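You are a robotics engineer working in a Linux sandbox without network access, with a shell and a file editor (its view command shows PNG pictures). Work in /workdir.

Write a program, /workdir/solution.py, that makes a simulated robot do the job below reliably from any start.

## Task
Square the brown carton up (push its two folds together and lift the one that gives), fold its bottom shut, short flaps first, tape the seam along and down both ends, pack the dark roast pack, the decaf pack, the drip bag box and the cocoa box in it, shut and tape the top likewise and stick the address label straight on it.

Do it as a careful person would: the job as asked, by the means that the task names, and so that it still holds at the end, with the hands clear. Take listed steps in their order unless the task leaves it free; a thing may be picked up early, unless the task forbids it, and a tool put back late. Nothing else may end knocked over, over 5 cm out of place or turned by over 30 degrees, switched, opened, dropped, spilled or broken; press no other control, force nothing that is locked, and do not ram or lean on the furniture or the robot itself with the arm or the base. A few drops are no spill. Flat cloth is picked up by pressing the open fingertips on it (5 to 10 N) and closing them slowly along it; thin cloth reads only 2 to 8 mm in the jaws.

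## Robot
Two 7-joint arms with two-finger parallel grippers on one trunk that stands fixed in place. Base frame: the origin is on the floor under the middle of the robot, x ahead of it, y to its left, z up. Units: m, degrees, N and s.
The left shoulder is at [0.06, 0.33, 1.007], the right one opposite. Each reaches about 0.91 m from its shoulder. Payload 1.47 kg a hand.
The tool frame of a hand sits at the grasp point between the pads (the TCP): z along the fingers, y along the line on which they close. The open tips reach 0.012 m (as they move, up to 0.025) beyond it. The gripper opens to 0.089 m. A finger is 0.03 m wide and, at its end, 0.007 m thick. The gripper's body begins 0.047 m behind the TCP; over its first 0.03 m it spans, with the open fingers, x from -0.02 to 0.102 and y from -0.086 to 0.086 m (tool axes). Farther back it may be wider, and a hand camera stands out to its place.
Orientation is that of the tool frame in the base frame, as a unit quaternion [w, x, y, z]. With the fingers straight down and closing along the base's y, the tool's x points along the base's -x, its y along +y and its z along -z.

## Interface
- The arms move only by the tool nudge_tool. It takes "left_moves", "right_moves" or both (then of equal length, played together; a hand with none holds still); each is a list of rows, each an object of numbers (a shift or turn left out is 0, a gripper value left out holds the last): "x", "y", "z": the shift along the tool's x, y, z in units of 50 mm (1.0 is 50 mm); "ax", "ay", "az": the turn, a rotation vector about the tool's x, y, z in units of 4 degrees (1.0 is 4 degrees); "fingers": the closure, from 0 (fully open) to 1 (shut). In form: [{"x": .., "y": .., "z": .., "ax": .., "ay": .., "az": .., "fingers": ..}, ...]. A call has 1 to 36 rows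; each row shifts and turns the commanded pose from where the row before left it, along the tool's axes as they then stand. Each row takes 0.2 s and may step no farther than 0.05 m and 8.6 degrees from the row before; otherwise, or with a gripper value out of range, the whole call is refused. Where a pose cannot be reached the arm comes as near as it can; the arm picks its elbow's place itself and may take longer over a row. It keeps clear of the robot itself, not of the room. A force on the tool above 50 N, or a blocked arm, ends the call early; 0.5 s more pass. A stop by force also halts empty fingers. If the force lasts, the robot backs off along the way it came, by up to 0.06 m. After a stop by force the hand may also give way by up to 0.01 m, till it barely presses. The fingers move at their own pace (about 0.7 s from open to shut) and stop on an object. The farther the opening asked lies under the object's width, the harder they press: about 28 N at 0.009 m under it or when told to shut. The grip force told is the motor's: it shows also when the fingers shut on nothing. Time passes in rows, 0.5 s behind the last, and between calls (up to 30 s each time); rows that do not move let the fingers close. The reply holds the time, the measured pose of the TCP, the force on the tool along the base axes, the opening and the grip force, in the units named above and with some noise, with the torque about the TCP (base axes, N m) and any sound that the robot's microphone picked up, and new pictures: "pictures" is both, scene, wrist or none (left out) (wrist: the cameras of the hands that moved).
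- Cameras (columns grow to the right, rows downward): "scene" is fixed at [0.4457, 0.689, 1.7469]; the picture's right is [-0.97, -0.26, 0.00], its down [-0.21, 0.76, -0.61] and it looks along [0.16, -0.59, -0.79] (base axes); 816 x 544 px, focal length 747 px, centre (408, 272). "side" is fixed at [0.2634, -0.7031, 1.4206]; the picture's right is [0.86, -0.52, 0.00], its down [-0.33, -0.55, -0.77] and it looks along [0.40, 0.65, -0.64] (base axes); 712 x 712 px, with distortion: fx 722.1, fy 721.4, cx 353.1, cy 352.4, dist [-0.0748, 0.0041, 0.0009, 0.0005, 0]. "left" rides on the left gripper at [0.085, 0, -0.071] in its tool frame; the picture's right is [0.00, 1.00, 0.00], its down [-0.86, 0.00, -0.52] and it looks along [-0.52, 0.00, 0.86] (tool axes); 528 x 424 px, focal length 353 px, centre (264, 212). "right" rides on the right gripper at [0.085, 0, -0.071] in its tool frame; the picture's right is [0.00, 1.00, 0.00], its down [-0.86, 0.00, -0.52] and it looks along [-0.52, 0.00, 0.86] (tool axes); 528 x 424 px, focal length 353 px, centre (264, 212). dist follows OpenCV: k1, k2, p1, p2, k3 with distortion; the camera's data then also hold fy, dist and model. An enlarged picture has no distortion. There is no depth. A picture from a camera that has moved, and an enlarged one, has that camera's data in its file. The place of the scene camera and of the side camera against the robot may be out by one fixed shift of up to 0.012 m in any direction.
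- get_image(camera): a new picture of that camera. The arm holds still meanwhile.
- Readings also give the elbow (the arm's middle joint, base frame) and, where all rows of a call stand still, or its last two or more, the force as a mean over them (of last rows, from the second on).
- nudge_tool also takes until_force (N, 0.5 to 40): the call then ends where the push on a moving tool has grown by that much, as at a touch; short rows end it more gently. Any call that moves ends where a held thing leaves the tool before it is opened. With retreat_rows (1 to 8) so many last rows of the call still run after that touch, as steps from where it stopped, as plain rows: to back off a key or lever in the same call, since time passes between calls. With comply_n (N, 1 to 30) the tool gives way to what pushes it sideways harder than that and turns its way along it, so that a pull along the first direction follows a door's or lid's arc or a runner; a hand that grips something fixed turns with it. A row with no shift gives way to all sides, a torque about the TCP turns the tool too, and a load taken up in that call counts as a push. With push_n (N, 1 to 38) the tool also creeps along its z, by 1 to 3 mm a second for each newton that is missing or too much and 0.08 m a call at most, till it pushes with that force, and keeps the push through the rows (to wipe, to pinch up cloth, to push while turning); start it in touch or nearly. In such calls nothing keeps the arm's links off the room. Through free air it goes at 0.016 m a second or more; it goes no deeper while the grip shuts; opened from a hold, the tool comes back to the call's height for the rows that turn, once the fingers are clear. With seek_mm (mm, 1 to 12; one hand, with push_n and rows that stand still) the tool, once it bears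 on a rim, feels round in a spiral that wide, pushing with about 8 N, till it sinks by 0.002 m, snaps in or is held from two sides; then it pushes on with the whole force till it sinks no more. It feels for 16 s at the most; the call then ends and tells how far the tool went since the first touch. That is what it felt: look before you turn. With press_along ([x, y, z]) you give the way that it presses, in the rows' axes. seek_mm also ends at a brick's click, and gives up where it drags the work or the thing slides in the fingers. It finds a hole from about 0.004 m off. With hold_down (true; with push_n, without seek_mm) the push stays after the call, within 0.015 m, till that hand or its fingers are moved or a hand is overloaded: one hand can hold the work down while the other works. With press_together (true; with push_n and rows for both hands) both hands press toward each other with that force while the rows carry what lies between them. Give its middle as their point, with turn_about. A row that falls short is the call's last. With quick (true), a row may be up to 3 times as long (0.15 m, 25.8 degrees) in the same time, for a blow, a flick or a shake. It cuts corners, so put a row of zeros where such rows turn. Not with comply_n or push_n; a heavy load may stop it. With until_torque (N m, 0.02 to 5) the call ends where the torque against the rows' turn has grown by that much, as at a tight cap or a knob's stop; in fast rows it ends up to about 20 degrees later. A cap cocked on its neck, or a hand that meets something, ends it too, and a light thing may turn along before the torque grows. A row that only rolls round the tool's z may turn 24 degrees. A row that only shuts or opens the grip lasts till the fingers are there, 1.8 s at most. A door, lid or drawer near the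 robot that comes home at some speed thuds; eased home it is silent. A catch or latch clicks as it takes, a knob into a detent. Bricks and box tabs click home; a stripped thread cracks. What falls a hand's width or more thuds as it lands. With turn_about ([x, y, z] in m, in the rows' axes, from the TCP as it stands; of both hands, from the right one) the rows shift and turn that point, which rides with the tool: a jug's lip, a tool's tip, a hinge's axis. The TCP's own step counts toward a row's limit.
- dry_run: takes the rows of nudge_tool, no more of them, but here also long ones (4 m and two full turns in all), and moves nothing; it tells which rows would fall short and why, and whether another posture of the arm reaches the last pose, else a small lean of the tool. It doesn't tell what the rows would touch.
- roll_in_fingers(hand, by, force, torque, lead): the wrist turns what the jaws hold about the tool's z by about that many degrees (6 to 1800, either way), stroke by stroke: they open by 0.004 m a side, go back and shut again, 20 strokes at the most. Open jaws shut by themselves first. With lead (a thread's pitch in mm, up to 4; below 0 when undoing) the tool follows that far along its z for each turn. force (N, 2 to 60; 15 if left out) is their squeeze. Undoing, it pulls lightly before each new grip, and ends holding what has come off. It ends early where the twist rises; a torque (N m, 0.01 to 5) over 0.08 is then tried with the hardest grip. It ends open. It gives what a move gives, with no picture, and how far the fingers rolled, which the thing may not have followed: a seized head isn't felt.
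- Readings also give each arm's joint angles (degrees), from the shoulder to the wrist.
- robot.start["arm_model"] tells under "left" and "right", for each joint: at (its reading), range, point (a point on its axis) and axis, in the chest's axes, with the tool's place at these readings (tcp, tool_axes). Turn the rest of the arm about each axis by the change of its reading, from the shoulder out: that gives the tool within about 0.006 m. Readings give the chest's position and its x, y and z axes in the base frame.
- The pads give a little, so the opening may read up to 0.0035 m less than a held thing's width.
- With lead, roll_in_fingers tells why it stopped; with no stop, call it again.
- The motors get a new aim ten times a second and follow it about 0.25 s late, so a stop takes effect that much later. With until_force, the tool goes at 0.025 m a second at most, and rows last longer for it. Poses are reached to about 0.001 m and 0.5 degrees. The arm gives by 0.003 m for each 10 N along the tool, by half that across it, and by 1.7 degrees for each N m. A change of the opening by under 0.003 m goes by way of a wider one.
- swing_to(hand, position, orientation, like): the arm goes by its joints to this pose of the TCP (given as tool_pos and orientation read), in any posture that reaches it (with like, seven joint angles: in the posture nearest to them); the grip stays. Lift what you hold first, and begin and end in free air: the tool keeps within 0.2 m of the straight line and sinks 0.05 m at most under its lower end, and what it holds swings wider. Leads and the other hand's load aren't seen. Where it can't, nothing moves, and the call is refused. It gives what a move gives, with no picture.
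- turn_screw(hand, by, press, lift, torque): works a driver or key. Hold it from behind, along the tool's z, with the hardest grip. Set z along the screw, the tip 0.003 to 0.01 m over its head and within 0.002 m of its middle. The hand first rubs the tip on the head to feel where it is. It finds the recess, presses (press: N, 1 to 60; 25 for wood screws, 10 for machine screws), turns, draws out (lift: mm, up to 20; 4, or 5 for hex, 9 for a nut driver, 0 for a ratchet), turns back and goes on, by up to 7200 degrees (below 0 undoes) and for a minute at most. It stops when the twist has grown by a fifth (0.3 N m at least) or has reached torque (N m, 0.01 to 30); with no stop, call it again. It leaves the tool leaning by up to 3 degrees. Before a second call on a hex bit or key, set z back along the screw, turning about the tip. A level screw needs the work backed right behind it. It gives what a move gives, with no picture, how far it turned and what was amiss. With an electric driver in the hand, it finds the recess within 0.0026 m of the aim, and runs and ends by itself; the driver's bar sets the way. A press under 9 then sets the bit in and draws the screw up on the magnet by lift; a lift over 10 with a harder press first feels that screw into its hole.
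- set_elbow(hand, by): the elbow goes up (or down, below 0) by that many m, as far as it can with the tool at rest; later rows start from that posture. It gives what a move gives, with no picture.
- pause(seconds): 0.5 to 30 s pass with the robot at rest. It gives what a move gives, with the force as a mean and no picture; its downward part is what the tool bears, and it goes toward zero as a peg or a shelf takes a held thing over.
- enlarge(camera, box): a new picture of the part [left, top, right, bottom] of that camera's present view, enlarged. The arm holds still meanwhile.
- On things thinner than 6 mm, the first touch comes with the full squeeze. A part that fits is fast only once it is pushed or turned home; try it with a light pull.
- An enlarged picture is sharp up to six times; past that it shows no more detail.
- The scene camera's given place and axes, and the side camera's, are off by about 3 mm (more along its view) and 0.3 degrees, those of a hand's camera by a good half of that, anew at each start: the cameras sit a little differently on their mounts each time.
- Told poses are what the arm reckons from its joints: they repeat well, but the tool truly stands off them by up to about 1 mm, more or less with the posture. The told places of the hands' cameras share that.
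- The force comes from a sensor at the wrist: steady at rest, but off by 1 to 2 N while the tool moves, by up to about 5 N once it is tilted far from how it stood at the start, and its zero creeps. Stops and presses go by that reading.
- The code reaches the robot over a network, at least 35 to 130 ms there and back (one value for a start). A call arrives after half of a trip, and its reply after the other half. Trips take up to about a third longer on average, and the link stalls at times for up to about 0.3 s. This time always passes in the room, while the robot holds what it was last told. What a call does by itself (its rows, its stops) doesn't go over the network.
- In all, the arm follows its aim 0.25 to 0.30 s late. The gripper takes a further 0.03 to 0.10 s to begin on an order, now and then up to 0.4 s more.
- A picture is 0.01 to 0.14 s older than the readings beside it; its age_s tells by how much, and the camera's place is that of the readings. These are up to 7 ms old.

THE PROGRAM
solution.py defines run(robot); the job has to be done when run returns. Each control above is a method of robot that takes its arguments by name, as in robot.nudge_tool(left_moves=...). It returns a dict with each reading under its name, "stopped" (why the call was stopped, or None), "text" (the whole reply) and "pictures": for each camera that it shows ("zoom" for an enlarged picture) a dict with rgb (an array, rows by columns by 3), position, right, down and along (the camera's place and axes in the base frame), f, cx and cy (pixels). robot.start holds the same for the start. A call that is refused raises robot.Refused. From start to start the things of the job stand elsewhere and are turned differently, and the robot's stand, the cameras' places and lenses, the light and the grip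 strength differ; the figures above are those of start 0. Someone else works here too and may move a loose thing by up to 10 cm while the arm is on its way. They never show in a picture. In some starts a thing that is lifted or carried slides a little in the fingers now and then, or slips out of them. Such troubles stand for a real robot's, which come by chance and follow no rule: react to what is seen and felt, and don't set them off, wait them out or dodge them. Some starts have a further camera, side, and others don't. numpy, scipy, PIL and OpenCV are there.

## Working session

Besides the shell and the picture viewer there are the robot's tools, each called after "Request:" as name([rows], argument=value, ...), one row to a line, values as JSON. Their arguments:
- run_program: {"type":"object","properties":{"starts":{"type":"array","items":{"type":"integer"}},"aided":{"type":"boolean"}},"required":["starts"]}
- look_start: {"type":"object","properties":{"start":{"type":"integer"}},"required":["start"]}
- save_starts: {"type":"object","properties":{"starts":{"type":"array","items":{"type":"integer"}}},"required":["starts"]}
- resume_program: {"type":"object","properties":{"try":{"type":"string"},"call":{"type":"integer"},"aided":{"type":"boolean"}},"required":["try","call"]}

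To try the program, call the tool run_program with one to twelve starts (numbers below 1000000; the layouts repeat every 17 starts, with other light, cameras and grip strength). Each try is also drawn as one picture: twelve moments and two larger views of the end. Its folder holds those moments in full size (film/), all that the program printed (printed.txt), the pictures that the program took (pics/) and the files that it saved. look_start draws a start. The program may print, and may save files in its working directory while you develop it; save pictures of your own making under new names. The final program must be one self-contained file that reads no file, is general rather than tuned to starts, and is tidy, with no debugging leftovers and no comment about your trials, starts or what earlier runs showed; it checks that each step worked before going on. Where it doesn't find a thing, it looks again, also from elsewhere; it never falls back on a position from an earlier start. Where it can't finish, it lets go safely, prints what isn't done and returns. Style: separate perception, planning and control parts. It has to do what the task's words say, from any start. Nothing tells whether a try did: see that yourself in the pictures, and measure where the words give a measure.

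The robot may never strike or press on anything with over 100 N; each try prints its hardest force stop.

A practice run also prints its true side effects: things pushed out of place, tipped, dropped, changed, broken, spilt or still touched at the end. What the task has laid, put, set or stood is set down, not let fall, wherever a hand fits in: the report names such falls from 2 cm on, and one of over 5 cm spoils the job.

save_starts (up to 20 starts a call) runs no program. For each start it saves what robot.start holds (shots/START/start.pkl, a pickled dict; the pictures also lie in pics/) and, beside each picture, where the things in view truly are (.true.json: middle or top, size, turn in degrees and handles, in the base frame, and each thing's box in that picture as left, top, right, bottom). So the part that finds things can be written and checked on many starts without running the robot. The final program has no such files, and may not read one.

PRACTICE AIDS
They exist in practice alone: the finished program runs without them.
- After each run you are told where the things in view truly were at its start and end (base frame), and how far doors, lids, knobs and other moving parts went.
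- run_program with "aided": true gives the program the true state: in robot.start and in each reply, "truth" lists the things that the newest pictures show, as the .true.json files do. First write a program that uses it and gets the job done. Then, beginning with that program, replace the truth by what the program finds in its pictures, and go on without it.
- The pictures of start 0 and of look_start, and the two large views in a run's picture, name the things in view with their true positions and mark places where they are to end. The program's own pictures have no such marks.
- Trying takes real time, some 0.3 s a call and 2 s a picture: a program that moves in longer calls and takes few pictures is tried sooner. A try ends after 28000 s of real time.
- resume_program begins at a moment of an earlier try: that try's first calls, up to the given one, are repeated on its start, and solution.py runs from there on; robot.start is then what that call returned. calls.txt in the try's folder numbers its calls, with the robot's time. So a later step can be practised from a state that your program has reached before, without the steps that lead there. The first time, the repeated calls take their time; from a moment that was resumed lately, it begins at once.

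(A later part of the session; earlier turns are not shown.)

```bash
cd /workdir/src; cat a_geom.py b_perc.py
```

```text
"""Erect a carton, tape its bottom, pack four goods in it, tape its top and label it.

The parts, in order: measures and geometry, perception, planning, control, and the job itself.
Lengths are in metres, angles in degrees, forces in newtons, and places in the base frame.
"""
import math

import cv2
import numpy as np
from scipy.optimize import least_squares
from scipy.spatial.transform import Rotation

# ----------------------------------------------------------------------------------------------
# Measures and geometry
# ----------------------------------------------------------------------------------------------
X, Y, Z = np.eye(3)
SIGNS = np.array([[i, j, k] for i in (-1, 1) for j in (-1, 1) for k in (-1, 1)])
RING = np.array([[-1, -1, 0], [1, -1, 0], [1, 1, 0], [-1, 1, 0]])
HANDS = ('left', 'right')
SIDE = {'left': 1, 'right': -1}
TABLE, TABLE_EDGE = 0.74, 0.49

LONG, SHORT, FLAP, CARD = 0.22, 0.19, 0.095, 0.0035     # inner wall lengths, flap depth, thickness
LONG_HINGE, SHORT_HINGE = 0.056, 0.052                  # heights of the flaps' creases over mid-wall
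END, FLANK = LONG / 2 + CARD, SHORT / 2 + CARD          # outer faces, from the carton's middle
LID, RIM = LONG_HINGE + CARD / 2, LONG_HINGE + FLAP         # a shut and an open end, from the middle

GOODS = {'dark roast pack': (0.100, 0.055, 0.044), 'decaf pack': (0.100, 0.055, 0.044),
         'drip bag box': (0.085, 0.055, 0.040), 'cocoa box': (0.075, 0.050, 0.042)}
LABEL_LENGTH, LABEL_WIDTH, FEEDER_TOP = 0.110, 0.092, 0.815

# The gun's frame lies in the axis of its roll: x toward the nose, z up as it lies.
GUN_GRIP = np.array([-0.079, -0.026, 0.006])
GUN_ROLLER = np.array([0.106, -0.059, 0.001])
GUN_MIDDLE, ROLLER_RADIUS = TABLE + 0.029, 0.012

FULL_WIDTH, TIP = 0.0888, 0.0245                        # open jaws; shut fingertips beyond the TCP
TIP_CORNERS = np.array([[i * x, j * y, z] for x, y, z in ((0.016, 0.006, TIP), (0.008, 0.013, 0.015))
                        for i in (-1, 1) for j in (-1, 1)])
CAMERA_POINT = np.array([0.085, 0.0, -0.071])           # a hand's camera, in the tool frame
CAMERA_AXES = np.array([[0.0, 1.0, 0.0], [-0.855, 0.0, -0.519], [-0.519, 0.0, 0.855]]).T


class Trouble(Exception):
    """A step did not go as it should."""


def cos(degrees):
    return math.cos(math.radians(degrees))


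def sin(degrees):
    return math.sin(math.radians(degrees))


def unit(v):
    return np.asarray(v, float) / np.linalg.norm(v)


def wrap(degrees, period=360):
    return (degrees + period / 2) % period - period / 2


def heading(azimuth):
    return np.array([cos(azimuth), sin(azimuth), 0.0])


def azimuth_of(v):
    return math.degrees(math.atan2(v[1], v[0]))


def rot(axis, degrees):
    return Rotation.from_rotvec(unit(axis) * math.radians(degrees)).as_matrix()


def frame(z, x):
    """The axes (as columns) with this z and with x as near as can be to the one given."""
    z = unit(z)
    x = unit(x - z * (x @ z))
    return np.column_stack([x, np.cross(z, x), z])


def ramp(value, *knots):
    """The piecewise straight function through the (input, output) knots."""
    return float(np.interp(value, *zip(*knots)))


def sweep(start, end, step):
    """Values after start up to end, no farther apart than step."""
    return np.linspace(start, end, 1 + max(1, math.ceil(abs(end - start) / step)))[1:]


def tip_length(width):
    """How far the fingertips reach beyond the TCP at this opening."""
    return TIP + 0.070 * width - 2.364 * width ** 2


class Place:
    """Where a thing is: a point of it and its axes, turned by yaw and then pitched about its y."""

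    def __init__(self, point, yaw, pitch=0.0):
        self.point, self.yaw, self.pitch = np.array(point, float), float(yaw), float(pitch)
        self.axes = rot(Z, yaw) @ rot(Y, pitch)
        self.x, self.y, self.z = self.axes.T

    def at(self, x=0.0, y=0.0, z=0.0):
        return self.point + self.axes @ (x, y, z)

    def gap_to(self, other):
        return float(np.linalg.norm((self.point - other.point)[:2]))


class Block(Place):
    """A box round a place, of this length, width and height."""

    def __init__(self, point, yaw, size):
        super().__init__(point, yaw)
        self.size = np.array(size, float)
        self.top = self.point[2] + self.size[2] / 2

    @classmethod
    def standing(cls, point, yaw, size):
        return cls((point[0], point[1], TABLE + size[2] / 2), yaw, size)

    def moved(self, shift):
        return Block(self.point + shift, self.yaw, self.size)

    def corners(self):
        return self.point + (SIGNS * self.size / 2) @ self.axes.T

    def outline(self):
        """Points round its foot."""
        edges = np.concatenate([np.linspace(a, b, 8, endpoint=False) for a, b in zip(RING, np.roll(RING, -1, 0))])
        return self.point * (1, 1, 0) + (edges * self.size / 2) @ self.axes.T + (TABLE + 0.003) * Z

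    def distance(self, points):
        """How far the nearest of the points stays from it."""
        return float((np.abs((points - self.point) @ self.axes) - self.size / 2).max(-1).min())

    def clearance(self, other):
        return min(self.distance(other.outline()), other.distance(self.outline()))


# ----------------------------------------------------------------------------------------------
# Perception: things are found by colour, and placed by fitting the outline of a model of them
# ----------------------------------------------------------------------------------------------
# Each colour: its hue, how far the hue may be off, and the least and the most saturation.
COLOURS = {'card': (32, 8, 0.27, 0.62), 'tape': (29, 7, 0.58, 1.0), 'carton': (31, 8, 0.27, 1.0),
           'red': (3, 13, 0.2, 1.0), 'green': (136, 32, 0.16, 1.0), 'blue': (217, 16, 0.3, 1.0),
           'yellow': (42, 5.5, 0.52, 1.0)}
GOOD_COLOURS = dict(zip(GOODS, ('red', 'green', 'blue', 'yellow')))


class View:
    """A picture from a hand's camera. Grey is how the table looks to that camera."""

    def __init__(self, picture, width, grey=None):
        self.eye, self.focal = np.array(picture['position']), picture['f']
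        self.axes = np.column_stack([picture[name] for name in ('right', 'down', 'along')])
        self.centre = np.array([picture['cx'], picture['cy']]) - 0.5
        rgb = cv2.GaussianBlur(np.asarray(picture['rgb'], np.float32), (0, 0), 0.8)
        self.clear = self._past_fingers(rgb.shape[:2], width)
        self.grey = self._table_grey(rgb) if grey is None else grey
        self.rgb = (rgb / self.grey).astype(np.float32)
        self.hue, self.saturation, self.value = cv2.split(cv2.cvtColor(self.rgb, cv2.COLOR_RGB2HSV))
        self.shares = {}

    def _past_fingers(self, shape, width):
        clear = np.ones(shape, np.uint8)
        outline = [(-0.002, tip_length(width) + 0.003), (0.016, tip_length(width) + 0.003), (0.032, -0.012),
                   (0.05, -0.045), (-0.012, -0.045)]
        for side in (-1, 1):
            points = [(x, side * (width / 2 + y), z) for x in (-0.02, 0.02) for y, z in outline]
            rays = (points - CAMERA_POINT) @ CAMERA_AXES
            pixels = rays[:, :2] / rays[:, 2:] * self.focal + self.centre
            cv2.fillConvexPoly(clear, cv2.convexHull(pixels.astype(np.int32)), 0)
        return clear

    def _table_grey(self, rgb):
        spots = [(x, y, TABLE) for x in np.linspace(0.52, 0.84, 17) for y in np.linspace(-0.6, 0.55, 58)]
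        pixels = self.project(np.array(spots))
        colours = self.sample(rgb, pixels[self.shows(pixels)])
        return np.median(colours[np.ptp(colours, axis=1) < 0.27 * colours.max(1)], 0)

    def project(self, points):
        rays = (points - self.eye) @ self.axes
        return rays[..., :2] / np.maximum(rays[..., 2:], 0.01) * self.focal + self.centre

    def on_plane(self, pixels, height):
        rays = np.column_stack([(pixels - self.centre) / self.focal, np.ones(len(pixels))]) @ self.axes.T
        return self.eye + rays * (height - self.eye[2]) / np.minimum(rays[:, 2:], -0.01)

    @staticmethod
    def sample(image, pixels):
        shape = pixels.shape[:-1] + image.shape[2:]
        if not pixels.size:
            return np.zeros(shape)
        maps = pixels.astype(np.float32).reshape(len(pixels), -1, 2)
        return cv2.remap(image, maps, None, cv2.INTER_LINEAR).reshape(shape)

    def shows(self, pixels):
        return self.sample(self.clear, pixels) > 0

    def share(self, colour):
        """How much each pixel is of this colour, from 0 to 1."""
        if colour not in self.shares:
            if colour == 'white':
                margins = [(self.value - 1.4) / 0.5, (0.2 - self.saturation) / 0.1]
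            else:
                hue, spread, least, most = COLOURS[colour]
                margins = [(1 - np.abs(wrap(self.hue - hue)) / spread) * 2, (self.saturation - least) / 0.14,
                           (most + 0.05 - self.saturation) / 0.1, (self.value - 0.1) / 0.1]
            self.shares[colour] = (np.clip(np.min(margins, 0) + 0.5, 0, 1) * self.clear).astype(np.float32)
        return self.shares[colour]

    def cover(self, colour, points):
        """The share of this colour at those of the points that the view shows."""
        pixels = self.project(np.array(points))
        return self.sample(self.share(colour), pixels[self.shows(pixels)])

    def patches(self, colour, height, least, most):
        """The patches of a colour over the table, each as points at this height, that have an
        area between least and most; the largest come first."""
        mask = cv2.morphologyEx((self.share(colour) > 0.5).astype(np.uint8), cv2.MORPH_CLOSE, np.ones((3, 3), np.uint8))
        found = []
        for contour in cv2.findContours(mask, cv2.RETR_EXTERNAL, cv2.CHAIN_APPROX_SIMPLE)[0]:
            if len(contour) > 3:
                points = self.on_plane(cv2.convexHull(contour)[:, 0], height)
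                area, (x, y, _) = cv2.contourArea(points[:, :2].astype(np.float32)), points.mean(0)
                if least < area < most and 0.42 < x < 1.02 and abs(y) < 0.76:
                    found.append((area, points))
        return [points for _, points in sorted(found, key=lambda patch: -patch[0])[:4]]


def bounds(points):
    """The middle, and the azimuth of the long side, of the least rectangle round level points."""
    middle, (first, second), angle = cv2.minAreaRect((points[:, :2] * 1000).astype(np.float32))
    return middle[0] / 1000, middle[1] / 1000, angle + (90 if second > first else 0)


def outline_samples(view, solids):
    """Spots along the common outline of convex solids: the weights that make each of them from
    the solids' corners, and the outward normals in the picture."""
    corners = view.project(np.concatenate(solids))
    firsts = np.cumsum([0] + [len(solid) for solid in solids])
    hulls = [first + cv2.convexHull(corners[first:last].astype(np.float32), returnPoints=False)[:, 0]
             for first, last in zip(firsts, firsts[1:])]
    edges = [(corners[hull], np.roll(corners[hull], -1, 0) - corners[hull]) for hull in hulls]
    outward = [along[:, ::-1] * (1, -1) / (1e-9 + np.linalg.norm(along, axis=1)[:, None]) for _, along in edges]
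    weights, normals, identity = [], [], np.eye(len(corners))
    spacing = max(3, np.ptp(np.clip(corners, 0, 530), axis=0).max() / 40)
    for hull, (_, along), out in zip(hulls, edges, outward):
        for start, end, length, normal in zip(hull, np.roll(hull, -1), np.linalg.norm(along, axis=1), out):
            count = min(100, round(length / spacing))
            t = (np.arange(count)[:, None] + 0.5) / max(count, 1)
            weights.append((1 - t) * identity[start] + t * identity[end])
            normals.append(np.tile(normal, (count, 1)))
    weights, normals = np.concatenate(weights), np.concatenate(normals)
    pixels = view.project(weights @ np.concatenate(solids))
    keep = view.shows(pixels + 4 * normals) & view.shows(pixels - 4 * normals)
    for (starts, _), out in zip(edges, outward):
        for beyond in (1.5, 4):
            keep &= ((pixels + beyond * normals) @ out.T - (starts * out).sum(1)).max(1) > 0
    return weights[keep], normals[keep], pixels[keep]


def edge_offsets(view, colour, pixels, normals, reach):
    """How far along each normal the colour ends, and whether it clearly does."""
    steps = np.arange(-reach - 3, reach + 4)
    lines = pixels[:, None] + steps[:, None] * normals[:, None]
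    share, rgb = view.sample(view.share(colour), lines), np.sqrt(view.sample(view.rgb, lines))
    fall = (share[:, :-6] + share[:, 1:-5] - share[:, 5:-1] - share[:, 6:]) / 2
    change = np.linalg.norm(rgb[:, 2:] - rgb[:, :-2], axis=2)
    strength = np.maximum(fall, 0) * np.sqrt(change[:, 2:-2]) * view.shows(lines[:, 6:])
    rows, best = np.arange(len(pixels)), (strength / (1 + (steps[3:-3] / reach) ** 2 / 2)).argmax(1)
    before, peak, after = (change[rows, best + k] for k in (1, 2, 3))
    fine = np.clip((after - before) / np.maximum(2 * (2 * peak - before - after), 1e-3), -1, 1)
    return best - reach + fine, (fall[rows, best] > 0.35) & (strength[rows, best] > 0)


def fit_outline(views, colour, model, start, slack, reaches=(10, 5, 3)):
    """Move the model's values from start until its outline follows the colour's edge; slack is how
    far each may be off. Gives the values and the share of the outline that is borne out."""
    start, slack = np.array(start, float), np.array(slack, float)
    values, support = start, 0.0
    for reach in reaches:
        marks, count = [], 0
        for view in views:
            weights, normals, pixels = outline_samples(view, model(values))
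            count += len(pixels)
            if len(pixels):
                offsets, clear = edge_offsets(view, colour, pixels, normals, reach)
                marks.append((view, weights[clear], normals[clear], (pixels + offsets[:, None] * normals)[clear]))
        if sum(len(mark[1]) for mark in marks) < 20:
            return values, 0.0

        def misses(scaled):
            corners = np.concatenate(model(start + scaled * slack))
            return np.concatenate([((view.project(weights @ corners) - edges) * normals).sum(1)
                                   for view, weights, normals, edges in marks] + [scaled])

        fit = least_squares(misses, (values - start) / slack, loss='cauchy', f_scale=reach / 3, max_nfev=10)
        values = start + fit.x * slack
        allowed = np.concatenate([1.0 + 0.0025 * view.focal / np.linalg.norm(weights @ np.concatenate(model(values)) - view.eye, axis=1)
                                  for view, weights, _, _ in marks])
        support = float((np.abs(fit.fun[:-len(start)]) < allowed).sum() / count)
    return values, support


def best_fit(fits, least):
    """The values of the best of several fits, or None if even that is poor."""
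    values, support = max(fits, key=lambda fit: fit[1], default=(None, 0))
    return values if support > least else None


PLACE_SLACK = (0.05, 0.05, 40)


def find_block(views, colour, size, height, starts):
    def model(values):
        return [Block((*values[:2], height), values[2], size).corners()]

    fits = [fit_outline(views, colour, model, start, PLACE_SLACK) for start in starts]
    return [(Block((*values[:2], height), values[2], size), support) for values, support in fits]


def find_flat(views):
    points = [patch for view in views for patch in view.patches('card', TABLE + 0.008, 0.02, 0.2)
              if abs(patch[:, 1].mean()) < 0.5]
    if not points:
        return None
    x, y, yaw = bounds(np.concatenate(points))
    size = (2 * RIM, LONG + SHORT + CARD, 0.007)
    return best_fit(find_block(views, 'card', size, TABLE + 0.0045, [(x, y, wrap(yaw + 90, 180))]), 0.55)


def find_good(views, name, floors=(TABLE,)):
    """The good, on whichever face it lies."""
    colour, (length, width, height) = GOOD_COLOURS[name], GOODS[name]
    starts = [bounds(patch) for view in views for patch in view.patches(colour, floors[0] + 0.03, 0.0015, 0.03)]
    starts = [(x, y, yaw + turn) for x, y, yaw in starts for turn in (0, 60, 120)]
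    fits = []
    for size in ((length, width, height), (length, height, width), (width, height, length)):
        fits += [fit for floor in floors for fit in find_block(views, colour, size, floor + size[2] / 2, starts)]
        if best_fit(fits, 0.85) is not None:
            break
    return best_fit(fits, 0.6)


def find_label(views):
    """The label on its feeder; its x points to the end that the feeder carries."""
    starts = [bounds(patch) for view in views for patch in view.patches('white', FEEDER_TOP, 0.007, 0.014)]
    label = best_fit(find_block(views, 'white', (LABEL_LENGTH, LABEL_WIDTH, 0.0004), FEEDER_TOP, starts), 0.6)
    if label is None:
        return None
    return Place(label.point, wrap(label.yaw, 180))


def gun_solids(values):
    """The red parts of the gun: the hub of its roll and its handle."""
    gun = Place((*values[:2], GUN_MIDDLE), values[2])
    hub = np.array([0.038 * heading(azimuth) for azimuth in range(0, 360, 15)]) + gun.at(z=0.028)
    return [hub, Block(gun.at(-0.124, GUN_GRIP[1]), gun.yaw, (0.13, 0.02, 0.03)).corners()]


def find_gun(views, near=None):
    starts = [] if near is None else [(*near.point[:2], near.yaw)]
    for view in views:
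        for patch in view.patches('red', GUN_MIDDLE + 0.028, 0.003, 0.006):
            places = [Place((*bounds(patch)[:2], GUN_MIDDLE + 0.015), yaw) for yaw in range(-180, 180, 6)]
            gun = max(places, key=lambda gun: view.cover('red', [gun.at(x, GUN_GRIP[1]) for x in sweep(-0.06, -0.18, 0.01)]).sum())
            starts.append((*gun.point[:2], gun.yaw))
    values = best_fit([fit_outline(views, 'red', gun_solids, start, PLACE_SLACK) for start in starts], 0.6)
    return None if values is None else Place((*values[:2], GUN_MIDDLE), values[2])


class Shape:
    """A state of the carton: the height of its middle, the angles of its lower and upper flaps,
    and how far the upper ones may be off."""

    def __init__(self, middle, lower, upper, slack=3, lying=False):
        self.middle, self.lower, self.upper, self.slack, self.lying = TABLE + middle, lower, upper, slack, lying

    def solids(self, values):
        x, y, yaw, skew = values[:4]
        if self.lying:
            short, axis = heading(yaw + 90), -heading(yaw)
            long = Z * cos(skew) - short * sin(skew)
        else:
            long, short, axis = heading(yaw), heading(yaw + 90 + skew), Z
        middle = np.array([x, y, self.middle])
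        solids = [middle + SIGNS @ (long * END, short * FLANK, axis * LONG_HINGE)]
        walls = [(side * out, along * (length / 2 - 0.002), side * out * (across + CARD) / 2, hinge)
                 for out, along, length, across, hinge in ((short, long, LONG, SHORT, LONG_HINGE),
                                                           (long, short, SHORT, LONG, SHORT_HINGE)) for side in (1, -1)]
        for up, angles in ((axis, values[4:]), (-axis, [self.lower] * 4)):
            for (out, half, wall, hinge), angle in zip(walls, angles):
                flap = (up * cos(angle) - out * sin(angle)) * FLAP / 2
                face = (up * sin(angle) + out * cos(angle)) * CARD / 2
                solids.append(middle + wall + up * hinge + flap + SIGNS @ (half, flap, face))
        return solids


TUBE = Shape(END, 0, 0, lying=True)
BOTTOM_OPEN, BOTTOM_FOLDED, BOTTOM_SHUT = Shape(RIM, 0, 0), Shape(RIM, 0, 50, 15), Shape(RIM, 0, 90)
TOP_OPEN, TOP_FOLDED, TOP_SHUT = Shape(LID, 90, 0), Shape(LID, 90, 50, 15), Shape(LID, 90, 90)


class Carton(Place):
    """The carton as seen: skew is how far its walls are off square, flaps the upper ones' angles."""

    def __init__(self, shape, values):
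        super().__init__((*values[:2], shape.middle), values[2], -90 if shape.lying else 0)
        self.skew, self.flaps = values[3], values[4:]


def find_carton(views, near, shape):
    fits = []
    for shift in [0 * X] + [0.07 * heading(azimuth) for azimuth in range(0, 360, 60)]:
        start = (*(near.point + shift)[:2], near.yaw, 0, *[shape.upper] * 4)
        fits.append(fit_outline(views, 'carton', shape.solids, start, (0.05, 0.05, 20, 10, *[shape.slack] * 4),
                                (30, 16, 8, 4, 3)))
        if fits[-1][1] > 0.8:
            break
    values = best_fit(fits, 0.6)
    return None if values is None else Carton(shape, values)
```

```bash
cd /workdir/src; cat c_plan.py
```

```text
# ----------------------------------------------------------------------------------------------
# Planning: poses (point, axes) of the hands and paths made of them
# ----------------------------------------------------------------------------------------------
# The carton is worked on with its seam aslant: so the gun meets both end walls nearly head-on,
# within reach of the right arm, and the left arm stays out of its way.
WORK_YAW = -42.0
START_LEG, END_LEG = 0.050, 0.045       # how far down the end walls the roller goes
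SHOULDERS = {hand: np.array([0.06, 0.33 * SIDE[hand], 1.007]) for hand in HANDS}
READY_POSTURE = [0.0, -33.0, 0.0, 135.0, 0.0, 58.0, 0.0]        # joint angles of either arm
ELBOW_OUT_POSTURE = [-35.0, 40.0, 45.0, 80.0, 80.0, 35.0, 100.0]   # of the right arm, before taping


def work_place(label):
    """Where the carton stands: before the robot, with room for a good between it and the feeder."""
    return Place((0.612, np.clip(label.point[1] - 0.32, -0.08, -0.04), TABLE), WORK_YAW)


def leaning(toward=0.0, tilt=0.0, camera=0.0):
    """Fingers down with the camera toward one azimuth, then the wrist leant toward another."""
    return rot(heading(toward + 90), tilt) @ frame(-Z, heading(camera))


def shifted(pose, shift):
    return pose[0] + shift, pose[1]


def closure(width):
    return float(np.clip(1 - width / FULL_WIDTH, 0, 1))


def stretch(hand, pose):
    """The share of the arm's reach that a pose takes."""
    return np.linalg.norm(pose[0] - 0.25 * pose[1][:, 2] - SHOULDERS[hand]) / 0.735


def raised(hand, pose, height):
    """The pose moved up to a height, and leant toward the shoulder as far as the reach needs."""
    point = pose[0] * (1, 1, 0) + height * Z
    axis = heading(azimuth_of(SHOULDERS[hand] - point) + 90)
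    poses = [(point, rot(axis, tilt) @ pose[1]) for tilt in range(0, 45, 3)]
    return next((pose for pose in poses if stretch(hand, pose) < 0.955), poses[-1])


def ready_pose(hand):
    return np.array([0.45, 0.30 * SIDE[hand], 1.08]), leaning(180, 20)


def viewing(eye, target, up=Z):
    """The pose that puts a hand's camera at eye, looking at target."""
    along, down = frame(np.subtract(target, eye), -up).T[[2, 0]]
    axes = Rotation.from_matrix(np.column_stack([np.cross(down, along), down, along]) @ CAMERA_AXES.T).as_matrix()
    return eye - axes @ CAMERA_POINT, axes


def table_view(hand, aside=0.25):
    """A hand's camera high over its half of the table; the fingers hide only the table's edge."""
    return viewing(np.array([0.44, aside * SIDE[hand], 1.29]), (0.60, aside * SIDE[hand], TABLE), X)


def table_views(*hands, asides=(0.25, 0.45, 0.12)):
    return [{hand: table_view(hand, aside) for hand in hands} for aside in asides]


def close_view(hand, point):
    """A hand's camera nearly over a point, higher than the carton."""
    outward = unit((point - SHOULDERS[hand]) * (1, 1, 0))
    back = max(0.03, np.linalg.norm((point - SHOULDERS[hand])[:2]) - 0.62)
    eye = (point - back * outward) * (1, 1, 0) + 1.15 * Z
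    return viewing(eye, point - 0.02 * outward, outward)


def tape_views(box):
    """Each hand's camera looks at one end wall."""
    return {'left': viewing(box.at(-0.30, 0.06, 0.30), box.at(-0.13, 0, 0)),
            'right': viewing(box.at(0.22, -0.22, 0.30), box.at(0.11, 0, 0))}


def carton_view(hand, point):
    """A hand's camera looks down at the carton from its own side, over the fingers."""
    eye = np.array([0.41, point[1] + 0.24 * SIDE[hand], point[2] + 0.41])
    return viewing(eye, point + (eye - point) * (0.3, 0.3, 0) - 0.04 * Z, point - eye + Z)


def touching(point, normal, axes):
    """Shut fingertips, centred over point, just touch the face that has this outward normal."""
    middle = axes[:, 2] * TIP
    return point - middle + normal * ((middle - TIP_CORNERS @ axes.T) @ normal).max(), axes


def pivoting(point, normal, axes):
    """The foremost corner of the shut fingertips is at point."""
    corners = TIP_CORNERS[:4] @ axes.T
    return point - corners[np.argmin(corners @ normal)], axes


# Squaring up. The hinge is the crease on the table between the flat carton's two lower walls.

FOLD_HEIGHT = {'left': 0.0032, 'right': 0.010}       # where a fingertip bites into its fold
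SQUEEZE, OVERBEND = 0.022, 134


def hinge_of_flat(flat):
    return Place(flat.at(0, (SHORT - LONG) / 2) * (1, 1, 0) + TABLE * Z, flat.yaw)


def hinge_of_tube(tube, angle):
    return Place(tube.at(0, (SHORT - LONG * cos(angle)) / 2) * (1, 1, 0) + TABLE * Z, tube.yaw)


def squaring_slide(hinge):
    """How far the carton is drawn to the left while it opens, to end before the robot."""
    return float(np.clip(0.065 - hinge.point[1], 0.07, 0.17))


def fold_pose(hinge, hand, aside, height, tilt):
    axes = leaning(hinge.yaw + 90 * SIDE[hand], tilt, hinge.yaw)
    return hinge.at(0, aside, height + FOLD_HEIGHT[hand]) - axes @ (0, 0.006 * SIDE[hand], TIP), axes


def squeezing(hinge, gap, height=0.0):
    """The shut fingertips outside the two folds."""
    return {'left': fold_pose(hinge, 'left', LONG + gap, height, 12),
            'right': fold_pose(hinge, 'right', -SHORT - gap, height, 12)}


def opening(hinge, angle, slide):
    """The left fold is lifted by angle while it stays pushed toward the right one."""
    along, across = ramp(angle, (6, 0.022), (20, 0.0073), (80, 0.0073), (95, 0.0036)), ramp(angle, (0, 0), (20, 0.0014))
    inward = along * cos(angle) + across * sin(angle)
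    down = max(0, along * sin(angle) - across * cos(angle)) * min(1, angle / 20) / 3
    aside = ramp(angle, (30, 0), (90, slide))
    return {'left': fold_pose(hinge, 'left', aside + LONG * cos(angle) - inward, LONG * sin(angle) - down,
                              ramp(angle, (20, 12), (90, 45))),
            'right': fold_pose(hinge, 'right', aside - SHORT + max(0, inward), ramp(angle, (20, 0), (80, 0.002)),
                               ramp(angle, (20, 12), (80, 42)))}


def bending(hinge, angle, radius=0.2, gap=0.004):
    """The left fingertips on the left wall, which stands at this angle."""
    return fold_pose(hinge, 'left', radius * cos(angle) + gap * sin(angle), radius * sin(angle) - gap * cos(angle), 45)


# Carrying the carton between both hands

CLAMP_WIDTH, CLAMP_ROLL = FULL_WIDTH, 15


def clamp_poses(box, gap, grip):
    """The open right hand square on one long wall and the left fingertip as a pivot opposite it."""
    axes = box.axes @ rot(Y, CLAMP_ROLL) @ frame(Y, -Z)
    right = box.at(grip[0], -FLANK - gap - tip_length(CLAMP_WIDTH), grip[1]), axes
    toward = 90 + ramp(box.yaw, (-47, -8), (-15, 0))
    left = pivoting(box.at(grip[0], FLANK + gap, grip[1]), box.y, leaning(toward, 57, toward - 90))
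    return {'left': left, 'right': right}


def clamp_approach(box, grip):
    """Where the hands come from, and go to, over the things on the table."""
    poses = clamp_poses(box, 0.02, grip)
    return {'left': shifted(poses['left'], 0.08 * (Y + Z) - 0.03 * X),
            'right': shifted(poses['right'], 0.10 * Z - 0.02 * box.y)}


def resting_height(pitch, bottom):
    """How high the middle of a carton on the table is; bottom is how far that end stands out."""
    upright = cos(pitch)
    return TABLE + END * abs(sin(pitch)) + (RIM * upright if upright > 0 else -bottom * upright)


def stand_up_path(tube, work):
    """From lying on a short wall to standing bottom-up at the work place, just off the table."""
    path = []
    for t in sweep(0, 1, 1 / 18):
        point = tube.point + t * (work.point - tube.point) * X
        point[2] = resting_height(90 * t - 90, RIM) + ramp(t, (0, 0.015), (0.3, 0.03), (1, 0.055))
        path.append(Place(point, tube.yaw, 90 * t - 90))
    start, end = path[-1].point, work.point + (RIM + 0.055) * Z
    return path + [Place(start + min(1, 1.6 * t) * (end - start), tube.yaw + t * (work.yaw - tube.yaw))
                   for t in sweep(0, 1, 1 / 12)]


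def turn_over_path(box, work):
    """From bottom-up to upright at the work place, just off the table."""
    path = []
    for t in sweep(0, 1, 1 / 36):
        point = box.point + min(1, 3 * t) * (work.point - box.point) - 0.04 * sin(180 * t) * box.x
        point[2] = resting_height(-180 * t, LID) + ramp(t, (0, 0.02), (0.1, 0.05))
        path.append(Place(point, box.yaw + min(1, 3 * t) * (work.yaw - box.yaw), -180 * t))
    return path


# Folding and holding the flaps

def short_flap_pose(box, end, angle, lift=0.0):
    """The right fingertips bear down on the edge of a short flap that is folded by angle."""
    inward = -end * box.x
    along, outer = Z * cos(angle) + inward * sin(angle), Z * sin(angle) - inward * cos(angle)
    axes = leaning(box.yaw - 90, ramp(angle, (25, 20), (80, 5)), box.yaw)
    edge = (box.at(end * LONG / 2, 0, SHORT_HINGE) + along * (FLAP - ramp(angle, (50, 0), (95, 0.006)))
            + outer * CARD * min(1, 0.5 + angle / 10) + inward * ramp(angle, (0, 0), (5, 0.0015), (25, 0)))
    press = ramp(angle, (20, 0.007), (45, 0.0035), (90, 0.0023))
    return edge + (lift - press) * Z - axes @ (0, -0.006 * np.sign(axes[2, 1]), TIP), axes


def short_flaps_hold(box, height):
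    """The open left hand bridges both short flaps, beside the right long flap's sweep."""
    axes = leaning(box.yaw + 180, ramp(height, (0.04, 0), (0.12, 14)), box.yaw + 90)
    return box.at(0, 0.03, SHORT_HINGE + CARD + height) - axes[:, 2] * tip_length(FULL_WIDTH), axes


def flap_hand(box, hand):
    return leaning(90, 45, 0) if hand == 'left' else leaning(box.yaw - 90, 45, box.yaw)


def long_flap_pose(box, hand, angle, gap, along=0.0):
    """A hand's fingertips over the outer face of its long flap, which is folded by angle."""
    inward = -SIDE[hand] * box.y
    up, outer = Z * cos(angle) + inward * sin(angle), Z * sin(angle) - inward * cos(angle)
    point = box.at(along, SIDE[hand] * SHORT / 2, LONG_HINGE) + up * ramp(angle, (40, 0.073), (90, 0.055))
    return touching(point + outer * (CARD + gap), outer, flap_hand(box, hand))


SEAM_HOLD_WIDTH = 0.066


def seam_hold(box, height):
    """The half-open left hand astride the seam, on the half that the gun comes to last."""
    axes = leaning(box.yaw + 180, 25, box.yaw)
    return box.at(-0.05, 0, LID + height + 0.016 * sin(25)) - axes[:, 2] * tip_length(SEAM_HOLD_WIDTH), axes


def flank_hold(box, height):
    """The shut left hand on the left long flap, clear of the gun's track."""
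    return touching(box.at(-0.03, 0.072, LID + height), Z, flap_hand(box, 'left'))


# The tape gun

GUN_WAYPOINT = np.array([0.50, -0.38, 1.08]), leaning(-90, 30)
GUN_HANGING = np.array([0.44, -0.27, 1.20]), frame(Y, -Z)
GUN_STOP = np.array([0.428, -0.06, 1.10]), frame(-Y, X)          # the left hand, facing its side plate
GUN_PLATE = GUN_MIDDLE + GUN_GRIP[2] - TABLE                     # that plate, from the gripping TCP


def gun_grasp(gun, height=0.0):
    """The hand round the gun's handle, leant toward its tail as far as the reach needs."""
    poses = [(gun.at(*GUN_GRIP) + TIP * (cos(tilt) - 1) * Z / 2, leaning(gun.yaw + 180, tilt, gun.yaw))
             for tilt in range(0, 36, 3)]
    grasp = next((pose for pose in poses if stretch('right', shifted(pose, 0.02 * Z)) < 0.97), poses[-1])
    poses = [shifted(grasp, height * Z - back * gun.x) for back in np.linspace(0, height, 11)]
    return next((pose for pose in poses if stretch('right', pose) < 0.97), poses[-1])


class Track:
    """The right hand's poses that lead the gun's roller up one end wall, along the seam and down
    the other. Depth is how far the roller is aimed into the card; swing leans the gun toward the
    start wall."""

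    START_SWING, END_SWING = 62, -72

    def __init__(self, box):
        self.box, self.roller = box, (GUN_ROLLER - GUN_GRIP) * (1, -1, -1)

    def lengthen(self, early):
        """Allow for a roller that has met the start wall sooner than planned."""
        self.roller[0] += early / sin(self.START_SWING)

    def pose(self, x, z, swing):
        axes = self.box.axes @ rot(Y, swing) @ frame(Y, -Z)
        return self.box.at(x, 0, z) - axes @ self.roller, axes

    def above(self):
        return self.pose(0.05, LID + 0.12, 0)

    def before(self):
        return self.pose(END + 0.045, LID + 0.08, 35)

    def after(self):
        return self.pose(-END - 0.06, LID + 0.05, -10)

    def start_wall(self, down, depth):
        return self.pose(END + ROLLER_RADIUS - depth, LID - down, self.START_SWING)

    def top(self, x, depth):
        return self.pose(x, LID + ROLLER_RADIUS - depth, 0)

    def end_wall(self, down, depth, swing=END_SWING):
        return self.pose(-END - ROLLER_RADIUS + depth, LID - down, swing)

    def corner(self, side, rise, depth, swing):
        radius = ROLLER_RADIUS + 0.003 - depth
        return self.pose(side * (END - 0.003 + radius * cos(rise)), LID - 0.003 + radius * sin(rise), swing)

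    def first_corner(self, wall_depth, top_depth):
        return [self.corner(1, rise, ramp(rise, (0, wall_depth), (30, top_depth)),
                            ramp(rise, (15, self.START_SWING), (90, 10))) for rise in sweep(0, 90, 10)]

    def second_corner(self, top_depth, wall_depth):
        return [self.corner(-1, rise, ramp(rise, (45, wall_depth), (90, top_depth)),
                            ramp(rise, (0, -50), (45, -20), (90, 0))) for rise in sweep(90, 0, 10)]


# The goods: where they may lie, how they are slid aside and how they are picked up

BACK_OF_TABLE = Block.standing((1.08, 0.0), 0, (0.4, 2.0, 0.4))      # where the leaflet stands


def hand_points(pose, width):
    """Points all over a hand."""
    half = width / 2
    parts = [((-0.037, -0.052, -0.19), (0.037, 0.052, -0.047)), ((-0.058, -0.03, -0.12), (0.108, 0.03, -0.066)),
             ((-0.018, -0.055 - 0.36 * width, -0.09), (0.018, 0.055 + 0.36 * width, -0.05))]
    for side in (-1, 1):
        parts += [((-0.016, side * half, -0.012), (0.016, side * (half + 0.013), tip_length(width))),
                  ((-0.018, side * half, -0.05), (0.018, side * (half + 0.024), -0.012))]
    points = np.concatenate([np.stack(np.meshgrid(*np.linspace(low, high, 5).T), -1).reshape(-1, 3) for low, high in parts])
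    return pose[0] + points @ pose[1].T


def fits(hand, pose, width, obstacles, margin=0.005):
    """The arm reaches the pose, its wrist is not wound up, and the hand touches nothing."""
    outward = azimuth_of(pose[0] - SHOULDERS[hand])
    if stretch(hand, pose) > 0.985 or abs(wrap(azimuth_of(pose[1][:, 0]) - outward)) > 135:
        return False
    points = hand_points(pose, width)
    return all(block.distance(points) > margin for block in obstacles)


def share_out(goods):
    """The hand for each good: the left one takes the two that lie on the left."""
    names = sorted(goods, key=lambda name: -goods[name].point[1])
    return dict(zip(names, ('left', 'left', 'right', 'right')))


def carton_block(box):
    return Block.standing(box.point, box.yaw, (2 * END, 2 * FLANK, box.point[2] + RIM - TABLE))


def feeder_block(label):
    return Block.standing(label.at(0.028), label.yaw, (0.12, 0.12, FEEDER_TOP - TABLE))


def label_block(label):
    return Block.standing(label.point, label.yaw, (LABEL_LENGTH, LABEL_WIDTH, FEEDER_TOP + 0.003 - TABLE))


def gun_blocks(gun):
    return [Block.standing(gun.at(-0.12, -0.026), gun.yaw, (0.14, 0.025, 0.045)),
            Block.standing(gun.at(0.032, -0.008), gun.yaw, (0.175, 0.126, 0.058))]


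def work_room(flat, work, gun):
    """The parts of the table that must be free to square up and turn the carton and to take the gun."""
    return [Block.standing(flat.point, flat.yaw, (0.06, LONG + SHORT + 0.10, 0.1)),
            Block.standing(gun.at(*GUN_GRIP), gun.yaw, (0.05, 0.10, 0.1)),
            Block.standing(work.point, work.yaw, (2 * END + 0.08, 2 * FLANK + 0.08, 0.1)),
            Block.standing(work.at(0, -0.2), work.yaw, (0.21, 0.3, 0.1))]


STACK_GRIP, STACK_GAP = 0.041, 0.007      # from the carton's middle: a packing hand, a good's inner end
GOOD_GRIP_DEPTH, GOOD_GRIP_PLAY = 0.008, 0.016


def good_grasp(good, camera):
    """The hand over the good, with its camera toward one end: the hand's back then clears the carton."""
    offset = good.size[0] / 2 + STACK_GAP - STACK_GRIP
    point = good.point + offset * heading(camera) + (good.size[2] / 2 - GOOD_GRIP_DEPTH) * Z
    return point, leaning(camera=camera)


def find_grasp(hand, good, obstacles):
    """A free grasp from which the good can be lifted straight up, or None."""
    if any(good.clearance(block) < 0.002 for block in obstacles if block.top > good.top + 0.02):
        return None
    outward = azimuth_of(good.point - SHOULDERS[hand])
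    for camera in sorted((good.yaw, good.yaw + 180), key=lambda azimuth: abs(wrap(azimuth - outward))):
        if fits(hand, good_grasp(good, camera), good.size[1] + GOOD_GRIP_PLAY, obstacles + [BACK_OF_TABLE]):
            return good_grasp(good, camera)
    return None


def find_slide(hand, good, in_the_way, obstacles, acceptable):
    """The shortest slide over the table to an acceptable place: the pose of shut fingertips on
    the good's top and their shift, or None."""
    inward = azimuth_of(SHOULDERS[hand] - good.point)
    presses = [touching(good.at(z=good.size[2] / 2), Z, leaning(toward, tilt, inward + 180))
               for toward, tilt in ((inward, 0), (inward, 20), (inward, 38), (90 * SIDE[hand], 25))]
    presses = [pose for pose in presses if fits(hand, pose, 0, obstacles)]
    near = [(block, min(0.008, good.clearance(block) - 0.001)) for block in in_the_way]
    directions = list(range(0, 360, 15))
    for length in sweep(0.01, 0.3, 0.01):
        found = []
        for direction in directions[:]:
            shift = length * heading(direction)
            there = good.moved(shift)
            if any(there.clearance(block) < least for block, least in near):
                directions.remove(direction)
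            elif (there.outline()[:, 0].min() > TABLE_EDGE + 0.002 and abs(there.point[1]) < 0.5
                  and acceptable(there) and acceptable(good.moved(shift * (1 + 0.012 / length)))):
                found += [(min(there.clearance(block) for block in obstacles), pose, shift * (1 + 0.008 / length))
                          for pose in presses if fits(hand, shifted(pose, shift), 0, obstacles)][:1]
        if found:
            return max(found, key=lambda option: option[0])[1:]
    return None


def find_clearing(hand, good, solid, label, flat, work, room):
    """A slide that takes a good out of the work room, if possible to where it can be picked up."""
    obstacles = solid + [label_block(label)]
    later = obstacles + [carton_block(Place(work.point + LID * Z, work.yaw))]

    def outside(there):
        return all(there.clearance(block) > 0 for block in room)

    def handy(there):
        return outside(there) and find_grasp(hand, there, later) is not None

    in_the_way = solid + [flat, BACK_OF_TABLE]
    return (find_slide(hand, good, in_the_way, obstacles, handy)
            or find_slide(hand, good, in_the_way, obstacles, outside))


def stack_pose(box, hand, good, below):
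    """Where a hand sets a good down: each hand has one end of the carton, and its camera points
    to the other end."""
    floor = box.point[2] - SHORT_HINGE + CARD / 2 + below
    point = box.at(-SIDE[hand] * (good.size[0] / 2 + STACK_GAP))
    return good_grasp(Block((*point[:2], floor + good.size[2] / 2), box.yaw, good.size), box.yaw + 90 - 90 * SIDE[hand])


# The label is pinched by the end that overhangs the feeder, and goes on the left flap

LABEL_PINCH, LABEL_ASIDE = 0.017, 0.046


def label_hold(label, tilt, ahead=0.0, height=0.0):
    """The left fingertips round the near end of a label that lies at this place."""
    axes = frame(label.x * cos(tilt) - Z * sin(tilt), -label.y)
    return label.at(LABEL_PINCH - LABEL_LENGTH / 2 + ahead, 0, height) - TIP * axes[:, 2], axes


def label_spot(box):
    return Place(box.at(0, LABEL_ASIDE, LID), box.yaw)


def label_laying(spot, height):
    """The label's far end rests where it belongs while its near end is held at this height."""
    free = LABEL_LENGTH - LABEL_PINCH
    return label_hold(spot, ramp(height, (0.012, 27), (0.05, 20)), free - math.sqrt(free ** 2 - min(height, 0.05) ** 2), height)


def label_dab(spot, x, y, height):
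    return touching(spot.at(x, y, height), Z, leaning(spot.yaw - 90, 15, spot.yaw + 90))
```

```bash
cd /workdir/src; cat d_ctrl.py dev.py
```

```text
# ----------------------------------------------------------------------------------------------
# Control
# ----------------------------------------------------------------------------------------------
STIFFNESS = 1150.0      # N/m, of a hand that is aimed into something firm


class Slipped(Trouble):
    """A carried thing has left the fingers."""


class Arms:
    """Moves the hands along paths given in the base frame and keeps the newest readings."""

    def __init__(self, robot):
        self.robot, self.readings, self.sounds = robot, robot.start, ''
        self.aim = {hand: self.pose(hand) for hand in HANDS}
        self.carrying = dict.fromkeys(HANDS, False)

    def pose(self, hand):
        w, x, y, z = self.readings[hand + '_orientation']
        return np.array(self.readings[hand + '_tool_pos']), Rotation.from_quat([x, y, z, w]).as_matrix()

    def force(self, hand):
        return np.array(self.readings[hand + '_wrist_force'])

    def width(self, hand):
        return self.readings[hand + '_width']

    def rebase(self, *hands):
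        """Count further moves from the measured pose."""
        for hand in hands or HANDS:
            self.aim[hand] = self.pose(hand)

    def settle(self, *hands):
        """Come to rest in free air and take out the arm's sag and drift."""
        self.wait(0.5)
        self.rebase(*hands)

    def _call(self, control, **arguments):
        try:
            self.readings = getattr(self.robot, control)(**arguments)
        except self.robot.Refused as refusal:
            raise Trouble('the robot refused a move: %s' % refusal) from refusal
        self.sounds += ' %s' % self.readings.get('heard', '')
        return self.readings

    def _cut_up(self, paths, step, turn):
        """The paths in equal numbers of poses that are each one row apart."""
        poses = {hand: [self.aim[hand]] for hand in paths}
        for goals in zip(*paths.values()):
            legs = {hand: (*poses[hand][-1], goal[0] - poses[hand][-1][0],
                           Rotation.from_matrix(poses[hand][-1][1].T @ goal[1]).as_rotvec())
                    for hand, goal in zip(paths, goals)}
            count = max(max(np.linalg.norm(shift) / step, math.degrees(np.linalg.norm(spin)) / turn)
                        for _, _, shift, spin in legs.values())
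            for hand, (point, axes, shift, spin) in legs.items():
                poses[hand] += [(point + t * shift, axes @ Rotation.from_rotvec(t * spin).as_matrix())
                                for t in sweep(0, 1, 1 / max(count - 1e-3, 1))]
        return {hand: poses[hand][1:] for hand in paths}

    @staticmethod
    def _row(before, after):
        shift = before[1].T @ (after[0] - before[0]) / 0.05
        spin = np.degrees(Rotation.from_matrix(before[1].T @ after[1]).as_rotvec()) / 4
        return dict(zip(('x', 'y', 'z', 'ax', 'ay', 'az'), map(float, (*shift, *spin))))

    def move(self, paths, step=0.04, turn=8.0, widths=None, guard=None):
        """Play paths ({hand: [pose, ...]}) together. With guard, stop and return False where the
        push grows by that force."""
        poses = self._cut_up(paths, step, turn)
        widths = widths or {}
        while any(poses.values()):
            call = {} if guard is None else {'until_force': guard}
            for hand, path in poses.items():
                rows = [self._row(*pair) for pair in zip([self.aim[hand]] + path, path[:36])]
                if hand in widths:
                    rows[0]['fingers'] = closure(widths[hand])
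                call[hand + '_moves'] = rows
            stopped = self._call('nudge_tool', **call)['stopped'] or ''
            if any('out of reach' in key for key in self.readings):
                self.rebase(*poses)
                raise Trouble('a pose is out of reach')
            if not stopped:
                self.aim.update({hand: path[:36][-1] for hand, path in poses.items()})
                poses = {hand: path[36:] for hand, path in poses.items()}
                continue
            self.rebase()
            if 'left the tool' in stopped:
                if any(self.carrying[hand] for hand in poses):
                    raise Slipped('a thing has slipped out of the fingers')
                done = int(stopped.split('row')[1].split()[0].strip(':,'))
                poses = self._cut_up({hand: path[min(done, len(path) - 1):] for hand, path in poses.items()},
                                     step, turn)
            elif guard is not None and 'limit' not in stopped and 'blocked' not in stopped:
                return False
            else:
                raise Trouble('the arm was ' + stopped.split(';')[0])
        return True

    def go(self, hand, *path, width=None, **options):
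        return self.move({hand: path}, widths=None if width is None else {hand: width}, **options)

    def go_both(self, *path, **options):
        """Like go, for a path of {hand: pose}."""
        return self.move({hand: [poses[hand] for poses in path] for hand in path[0]}, **options)

    def shift(self, hand, shift, **options):
        return self.go(hand, shifted(self.aim[hand], shift), **options)

    def feel(self, hand, pose_at, normal, depth, deepest, force):
        """Go to ever deeper poses until a face pushes back; gives that depth and the push."""
        free = self.force(hand)
        while depth <= deepest:
            self.go(hand, pose_at(depth), step=0.005)
            push = (self.force(hand) - free) @ normal
            if push > force:
                return depth, push
            depth += 0.003
        raise Trouble('the %s hand has met nothing' % hand)

    def set_elbow(self, hand, height):
        self._call('set_elbow', hand=hand, by=float(height - self.readings[hand + '_elbow'][2]))
        self.rebase(hand)

    def grip(self, hand, width):
        self._call('nudge_tool', **{hand + '_moves': [{'fingers': closure(width)}]})
        return self.width(hand)

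    def wait(self, seconds):
        self._call('pause', seconds=seconds)

    def swing(self, hand, pose, angles):
        """Go through free air to a pose, in the posture nearest to these joint angles."""
        x, y, z, w = map(float, Rotation.from_matrix(pose[1]).as_quat())
        self._call('swing_to', hand=hand, position=pose[0].tolist(), orientation=[w, x, y, z], like=angles)
        self.rebase(hand)

    def take_posture(self, hand, angles, slack):
        """Where the joints are off these angles by more than slack, bring them nearer; the hand,
        which must be in free air, ends where it is."""
        if np.abs(np.subtract(self.readings[hand + '_joint angles'], angles)).max() > slack:
            self.swing(hand, self.aim[hand], angles)
        self.rebase(hand)

    def picture(self, camera):
        try:
            return self.robot.get_image(camera=camera)['pictures'][camera]
        except self.robot.Refused as refusal:
            raise Trouble('there is no picture: %s' % refusal) from refusal


# ---- development overlay
import time,builtins
_LOGF=open('log.txt','w')
def print(*a): builtins.print(*a,file=_LOGF,flush=True)
def say(*a): print(*a); builtins.print(*a)
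np.set_printoptions(precision=4, suppress=True, linewidth=200)
def fm(v,n): return '['+' '.join('%.*f'%(n,x) for x in v)+']'
T={}; LOG={'t0':time.time(),'q':True,'n':0}
def _note(r):
    for t in r.get('truth',[]) or []: T[t['name'].replace('brown carton ','')]=dict(t,clock=LOG['n'])
def cstate():
    if 'brown carton' not in T: return ''
    c=T['brown carton']
    return 'C%s y%.0f t%.0f '%(fm(np.array(c['centre'])*1000,0),c['yaw'],c['tilt'])+' '.join('%s=%.0f'%(''.join(w[0] for w in n.replace('back','k').split()[:2]),t['now']) for n,t in sorted(T.items()) if 'now' in t and n not in('left wall','back wall') and abs(t['now'])>2)
_call0=Arms._call
def _call(s,control,**a):
    r=_call0(s,control,**a); _note(r); LOG['n']+=1
    hs=[h for h in HANDS if h+'_moves' in a or a.get('hand')==h]
    odd=' '.join('%s'%str(r[k])[:110] for k in r if 'reach' in k or k in('heard','stopped') and r[k])
    print('%d t%.1f/%.0f '%(LOG['n'],r['clock'],time.time()-LOG['t0'])+' | '.join('%s%s F%s w%.0f q%s'%(h[0],fm(s.pose(h)[0]*1000,0),fm(s.force(h),1),s.width(h)*1000,fm(r[h+'_joint angles'],0)) for h in hs),('!! '+odd) if odd else '')
    c=cstate()
    if c!=LOG.get('c'): print('      ',c); LOG['c']=c
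    return r
Arms._call=_call
import pickle
def _pic(s,camera):
    r=s.robot.get_image(camera=camera); _note(r); LOG['n']+=1; print(LOG['n'],'t%.1f/%.0f'%(s.readings['clock'],time.time()-LOG['t0']),'pic',camera,LOG.get('tag'),cstate()); p=r['pictures'][camera]
    pickle.dump(dict(p,rgb=cv2.imencode('.png',np.ascontiguousarray(p['rgb']))[1],tag=LOG.get('tag'),camera=camera,truth=r.get('truth'),T=dict(T),clock=s.readings['clock'],width=s.readings.get(camera+'_width')),open('d_%03d_%s.pkl'%(LOG['n'],camera),'wb'))
    return p
Arms.picture=_pic
def _n(s,t,h='right'):
    a=s.arms; p,R=a.pose(h); q,Q=a.aim[h]
    print('      #',t,'dev',fm(Q.T@(p-q)*1000,1),fm(np.degrees(Rotation.from_matrix(Q.T@R).as_rotvec()),1),'tq',fm(R.T@a.readings[h+'_wrist_torque'],2),'el',fm(a.readings[h+'_elbow'],2))
Job.note=_n
def fresh(n,k=4): return n in T and T[n]['clock']>=LOG['n']-k
def true_gun(views=None):
    if not fresh('red tape gun',8): return None
    g=T['red tape gun']; p=Place(g['centre'],g['yaw']); return Place(p.at(0.0355,0.0085,0),g['yaw'])
def true_flat(views=None):
    c=T['brown carton']; return Block.standing(np.array(c['centre'])+0.095*heading(c['yaw']),c['yaw']+90,(0.302,0.414,0.012))
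def true_label(views=None): return Place(T['address label']['centre'],T['address label']['yaw']+90)
def true_good(views,name): t=T[name]; return Block.standing(t['centre'],t['yaw'],GOODS[name])
def true_carton(views,guess,shape):
    c=T['brown carton']; ang=[T[n]['now'] if n!='back wall' else 180-T[n]['now'] for n in('left wall','right wall','back wall') if fresh(n)]
    skew=(ang[0]-90) if ang else 0
    if shape is TUBE:
        yaw=wrap(c['yaw']+90,180); b=Place(np.array(c['centre'])-0.0968*heading(yaw+90),yaw,-90); b.point[2]=TABLE+END; b.skew=skew; return b
    yaw=WORK_YAW+wrap(c['yaw']-WORK_YAW,180); p=Place(c['centre'],yaw)
    if fresh('back wall'): m=(np.array(c['centre'])+np.array(T['back wall']['centre']))/2
    else: m=min((p.at(0,s*0.0968,0) for s in(-1,1)),key=lambda q:np.linalg.norm((q-guess.point)[:2]))
    m[2]=shape.middle; b=Place(m,yaw); b.skew=skew; return b
if 'View' not in globals():
    class View:
        def __init__(s,*a): pass
    class Shape:
        def __init__(s,name,middle): s.name,s.middle=name,middle
    TUBE=Shape('TUBE',TABLE+END)
    for n in('OPEN','FOLDED','SHUT'): globals()['BOTTOM_'+n]=Shape('BOTTOM_'+n,TABLE+RIM); globals()['TOP_'+n]=Shape('TOP_'+n,TABLE+LID)
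    find_flat,find_gun,find_label,find_good,find_carton=true_flat,true_gun,true_label,true_good,true_carton
def shape_name(shape): return next(n for n,v in globals().items() if v is shape and n.isupper())
def _tagged(name,tag):
    f=getattr(Job,name)
    def g(s,*a,**k):
        old=LOG.get('tag'); LOG['tag']=tag(*a); print('   >',LOG['tag'])
        try: r=f(s,*a,**k)
        finally: LOG['tag']=old
        if isinstance(r,Place): print('   <',fm(r.point*1000,0),'%.1f'%r.yaw,'skew %.1f'%getattr(r,'skew',0))
        return r
    setattr(Job,name,g)
_tagged('see_good',lambda n:'good '+n); _tagged('see_gun',lambda:'gun'); _tagged('see_carton',lambda sh,*a:'carton '+shape_name(sh))
def do_steps(robot,first=0,last=99,prepare=None):
    _note(robot.start); j=Job(robot)
    if prepare: prepare(j)
    for k,(text,step) in list(enumerate(j.steps()))[first:last]:
        LOG['tag']=text; print('=== STEP',k,text,'call',LOG['n'])
        try: step()
        except Trouble as e:
            say('TROUBLE in',text,':',e,'call',LOG['n']); j.arms.picture('scene'); j.arms.picture('left'); j.arms.picture('right'); return j
    say('done t%.0f wall %.0f'%(j.arms.readings['clock'],time.time()-LOG['t0'])); return j
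```

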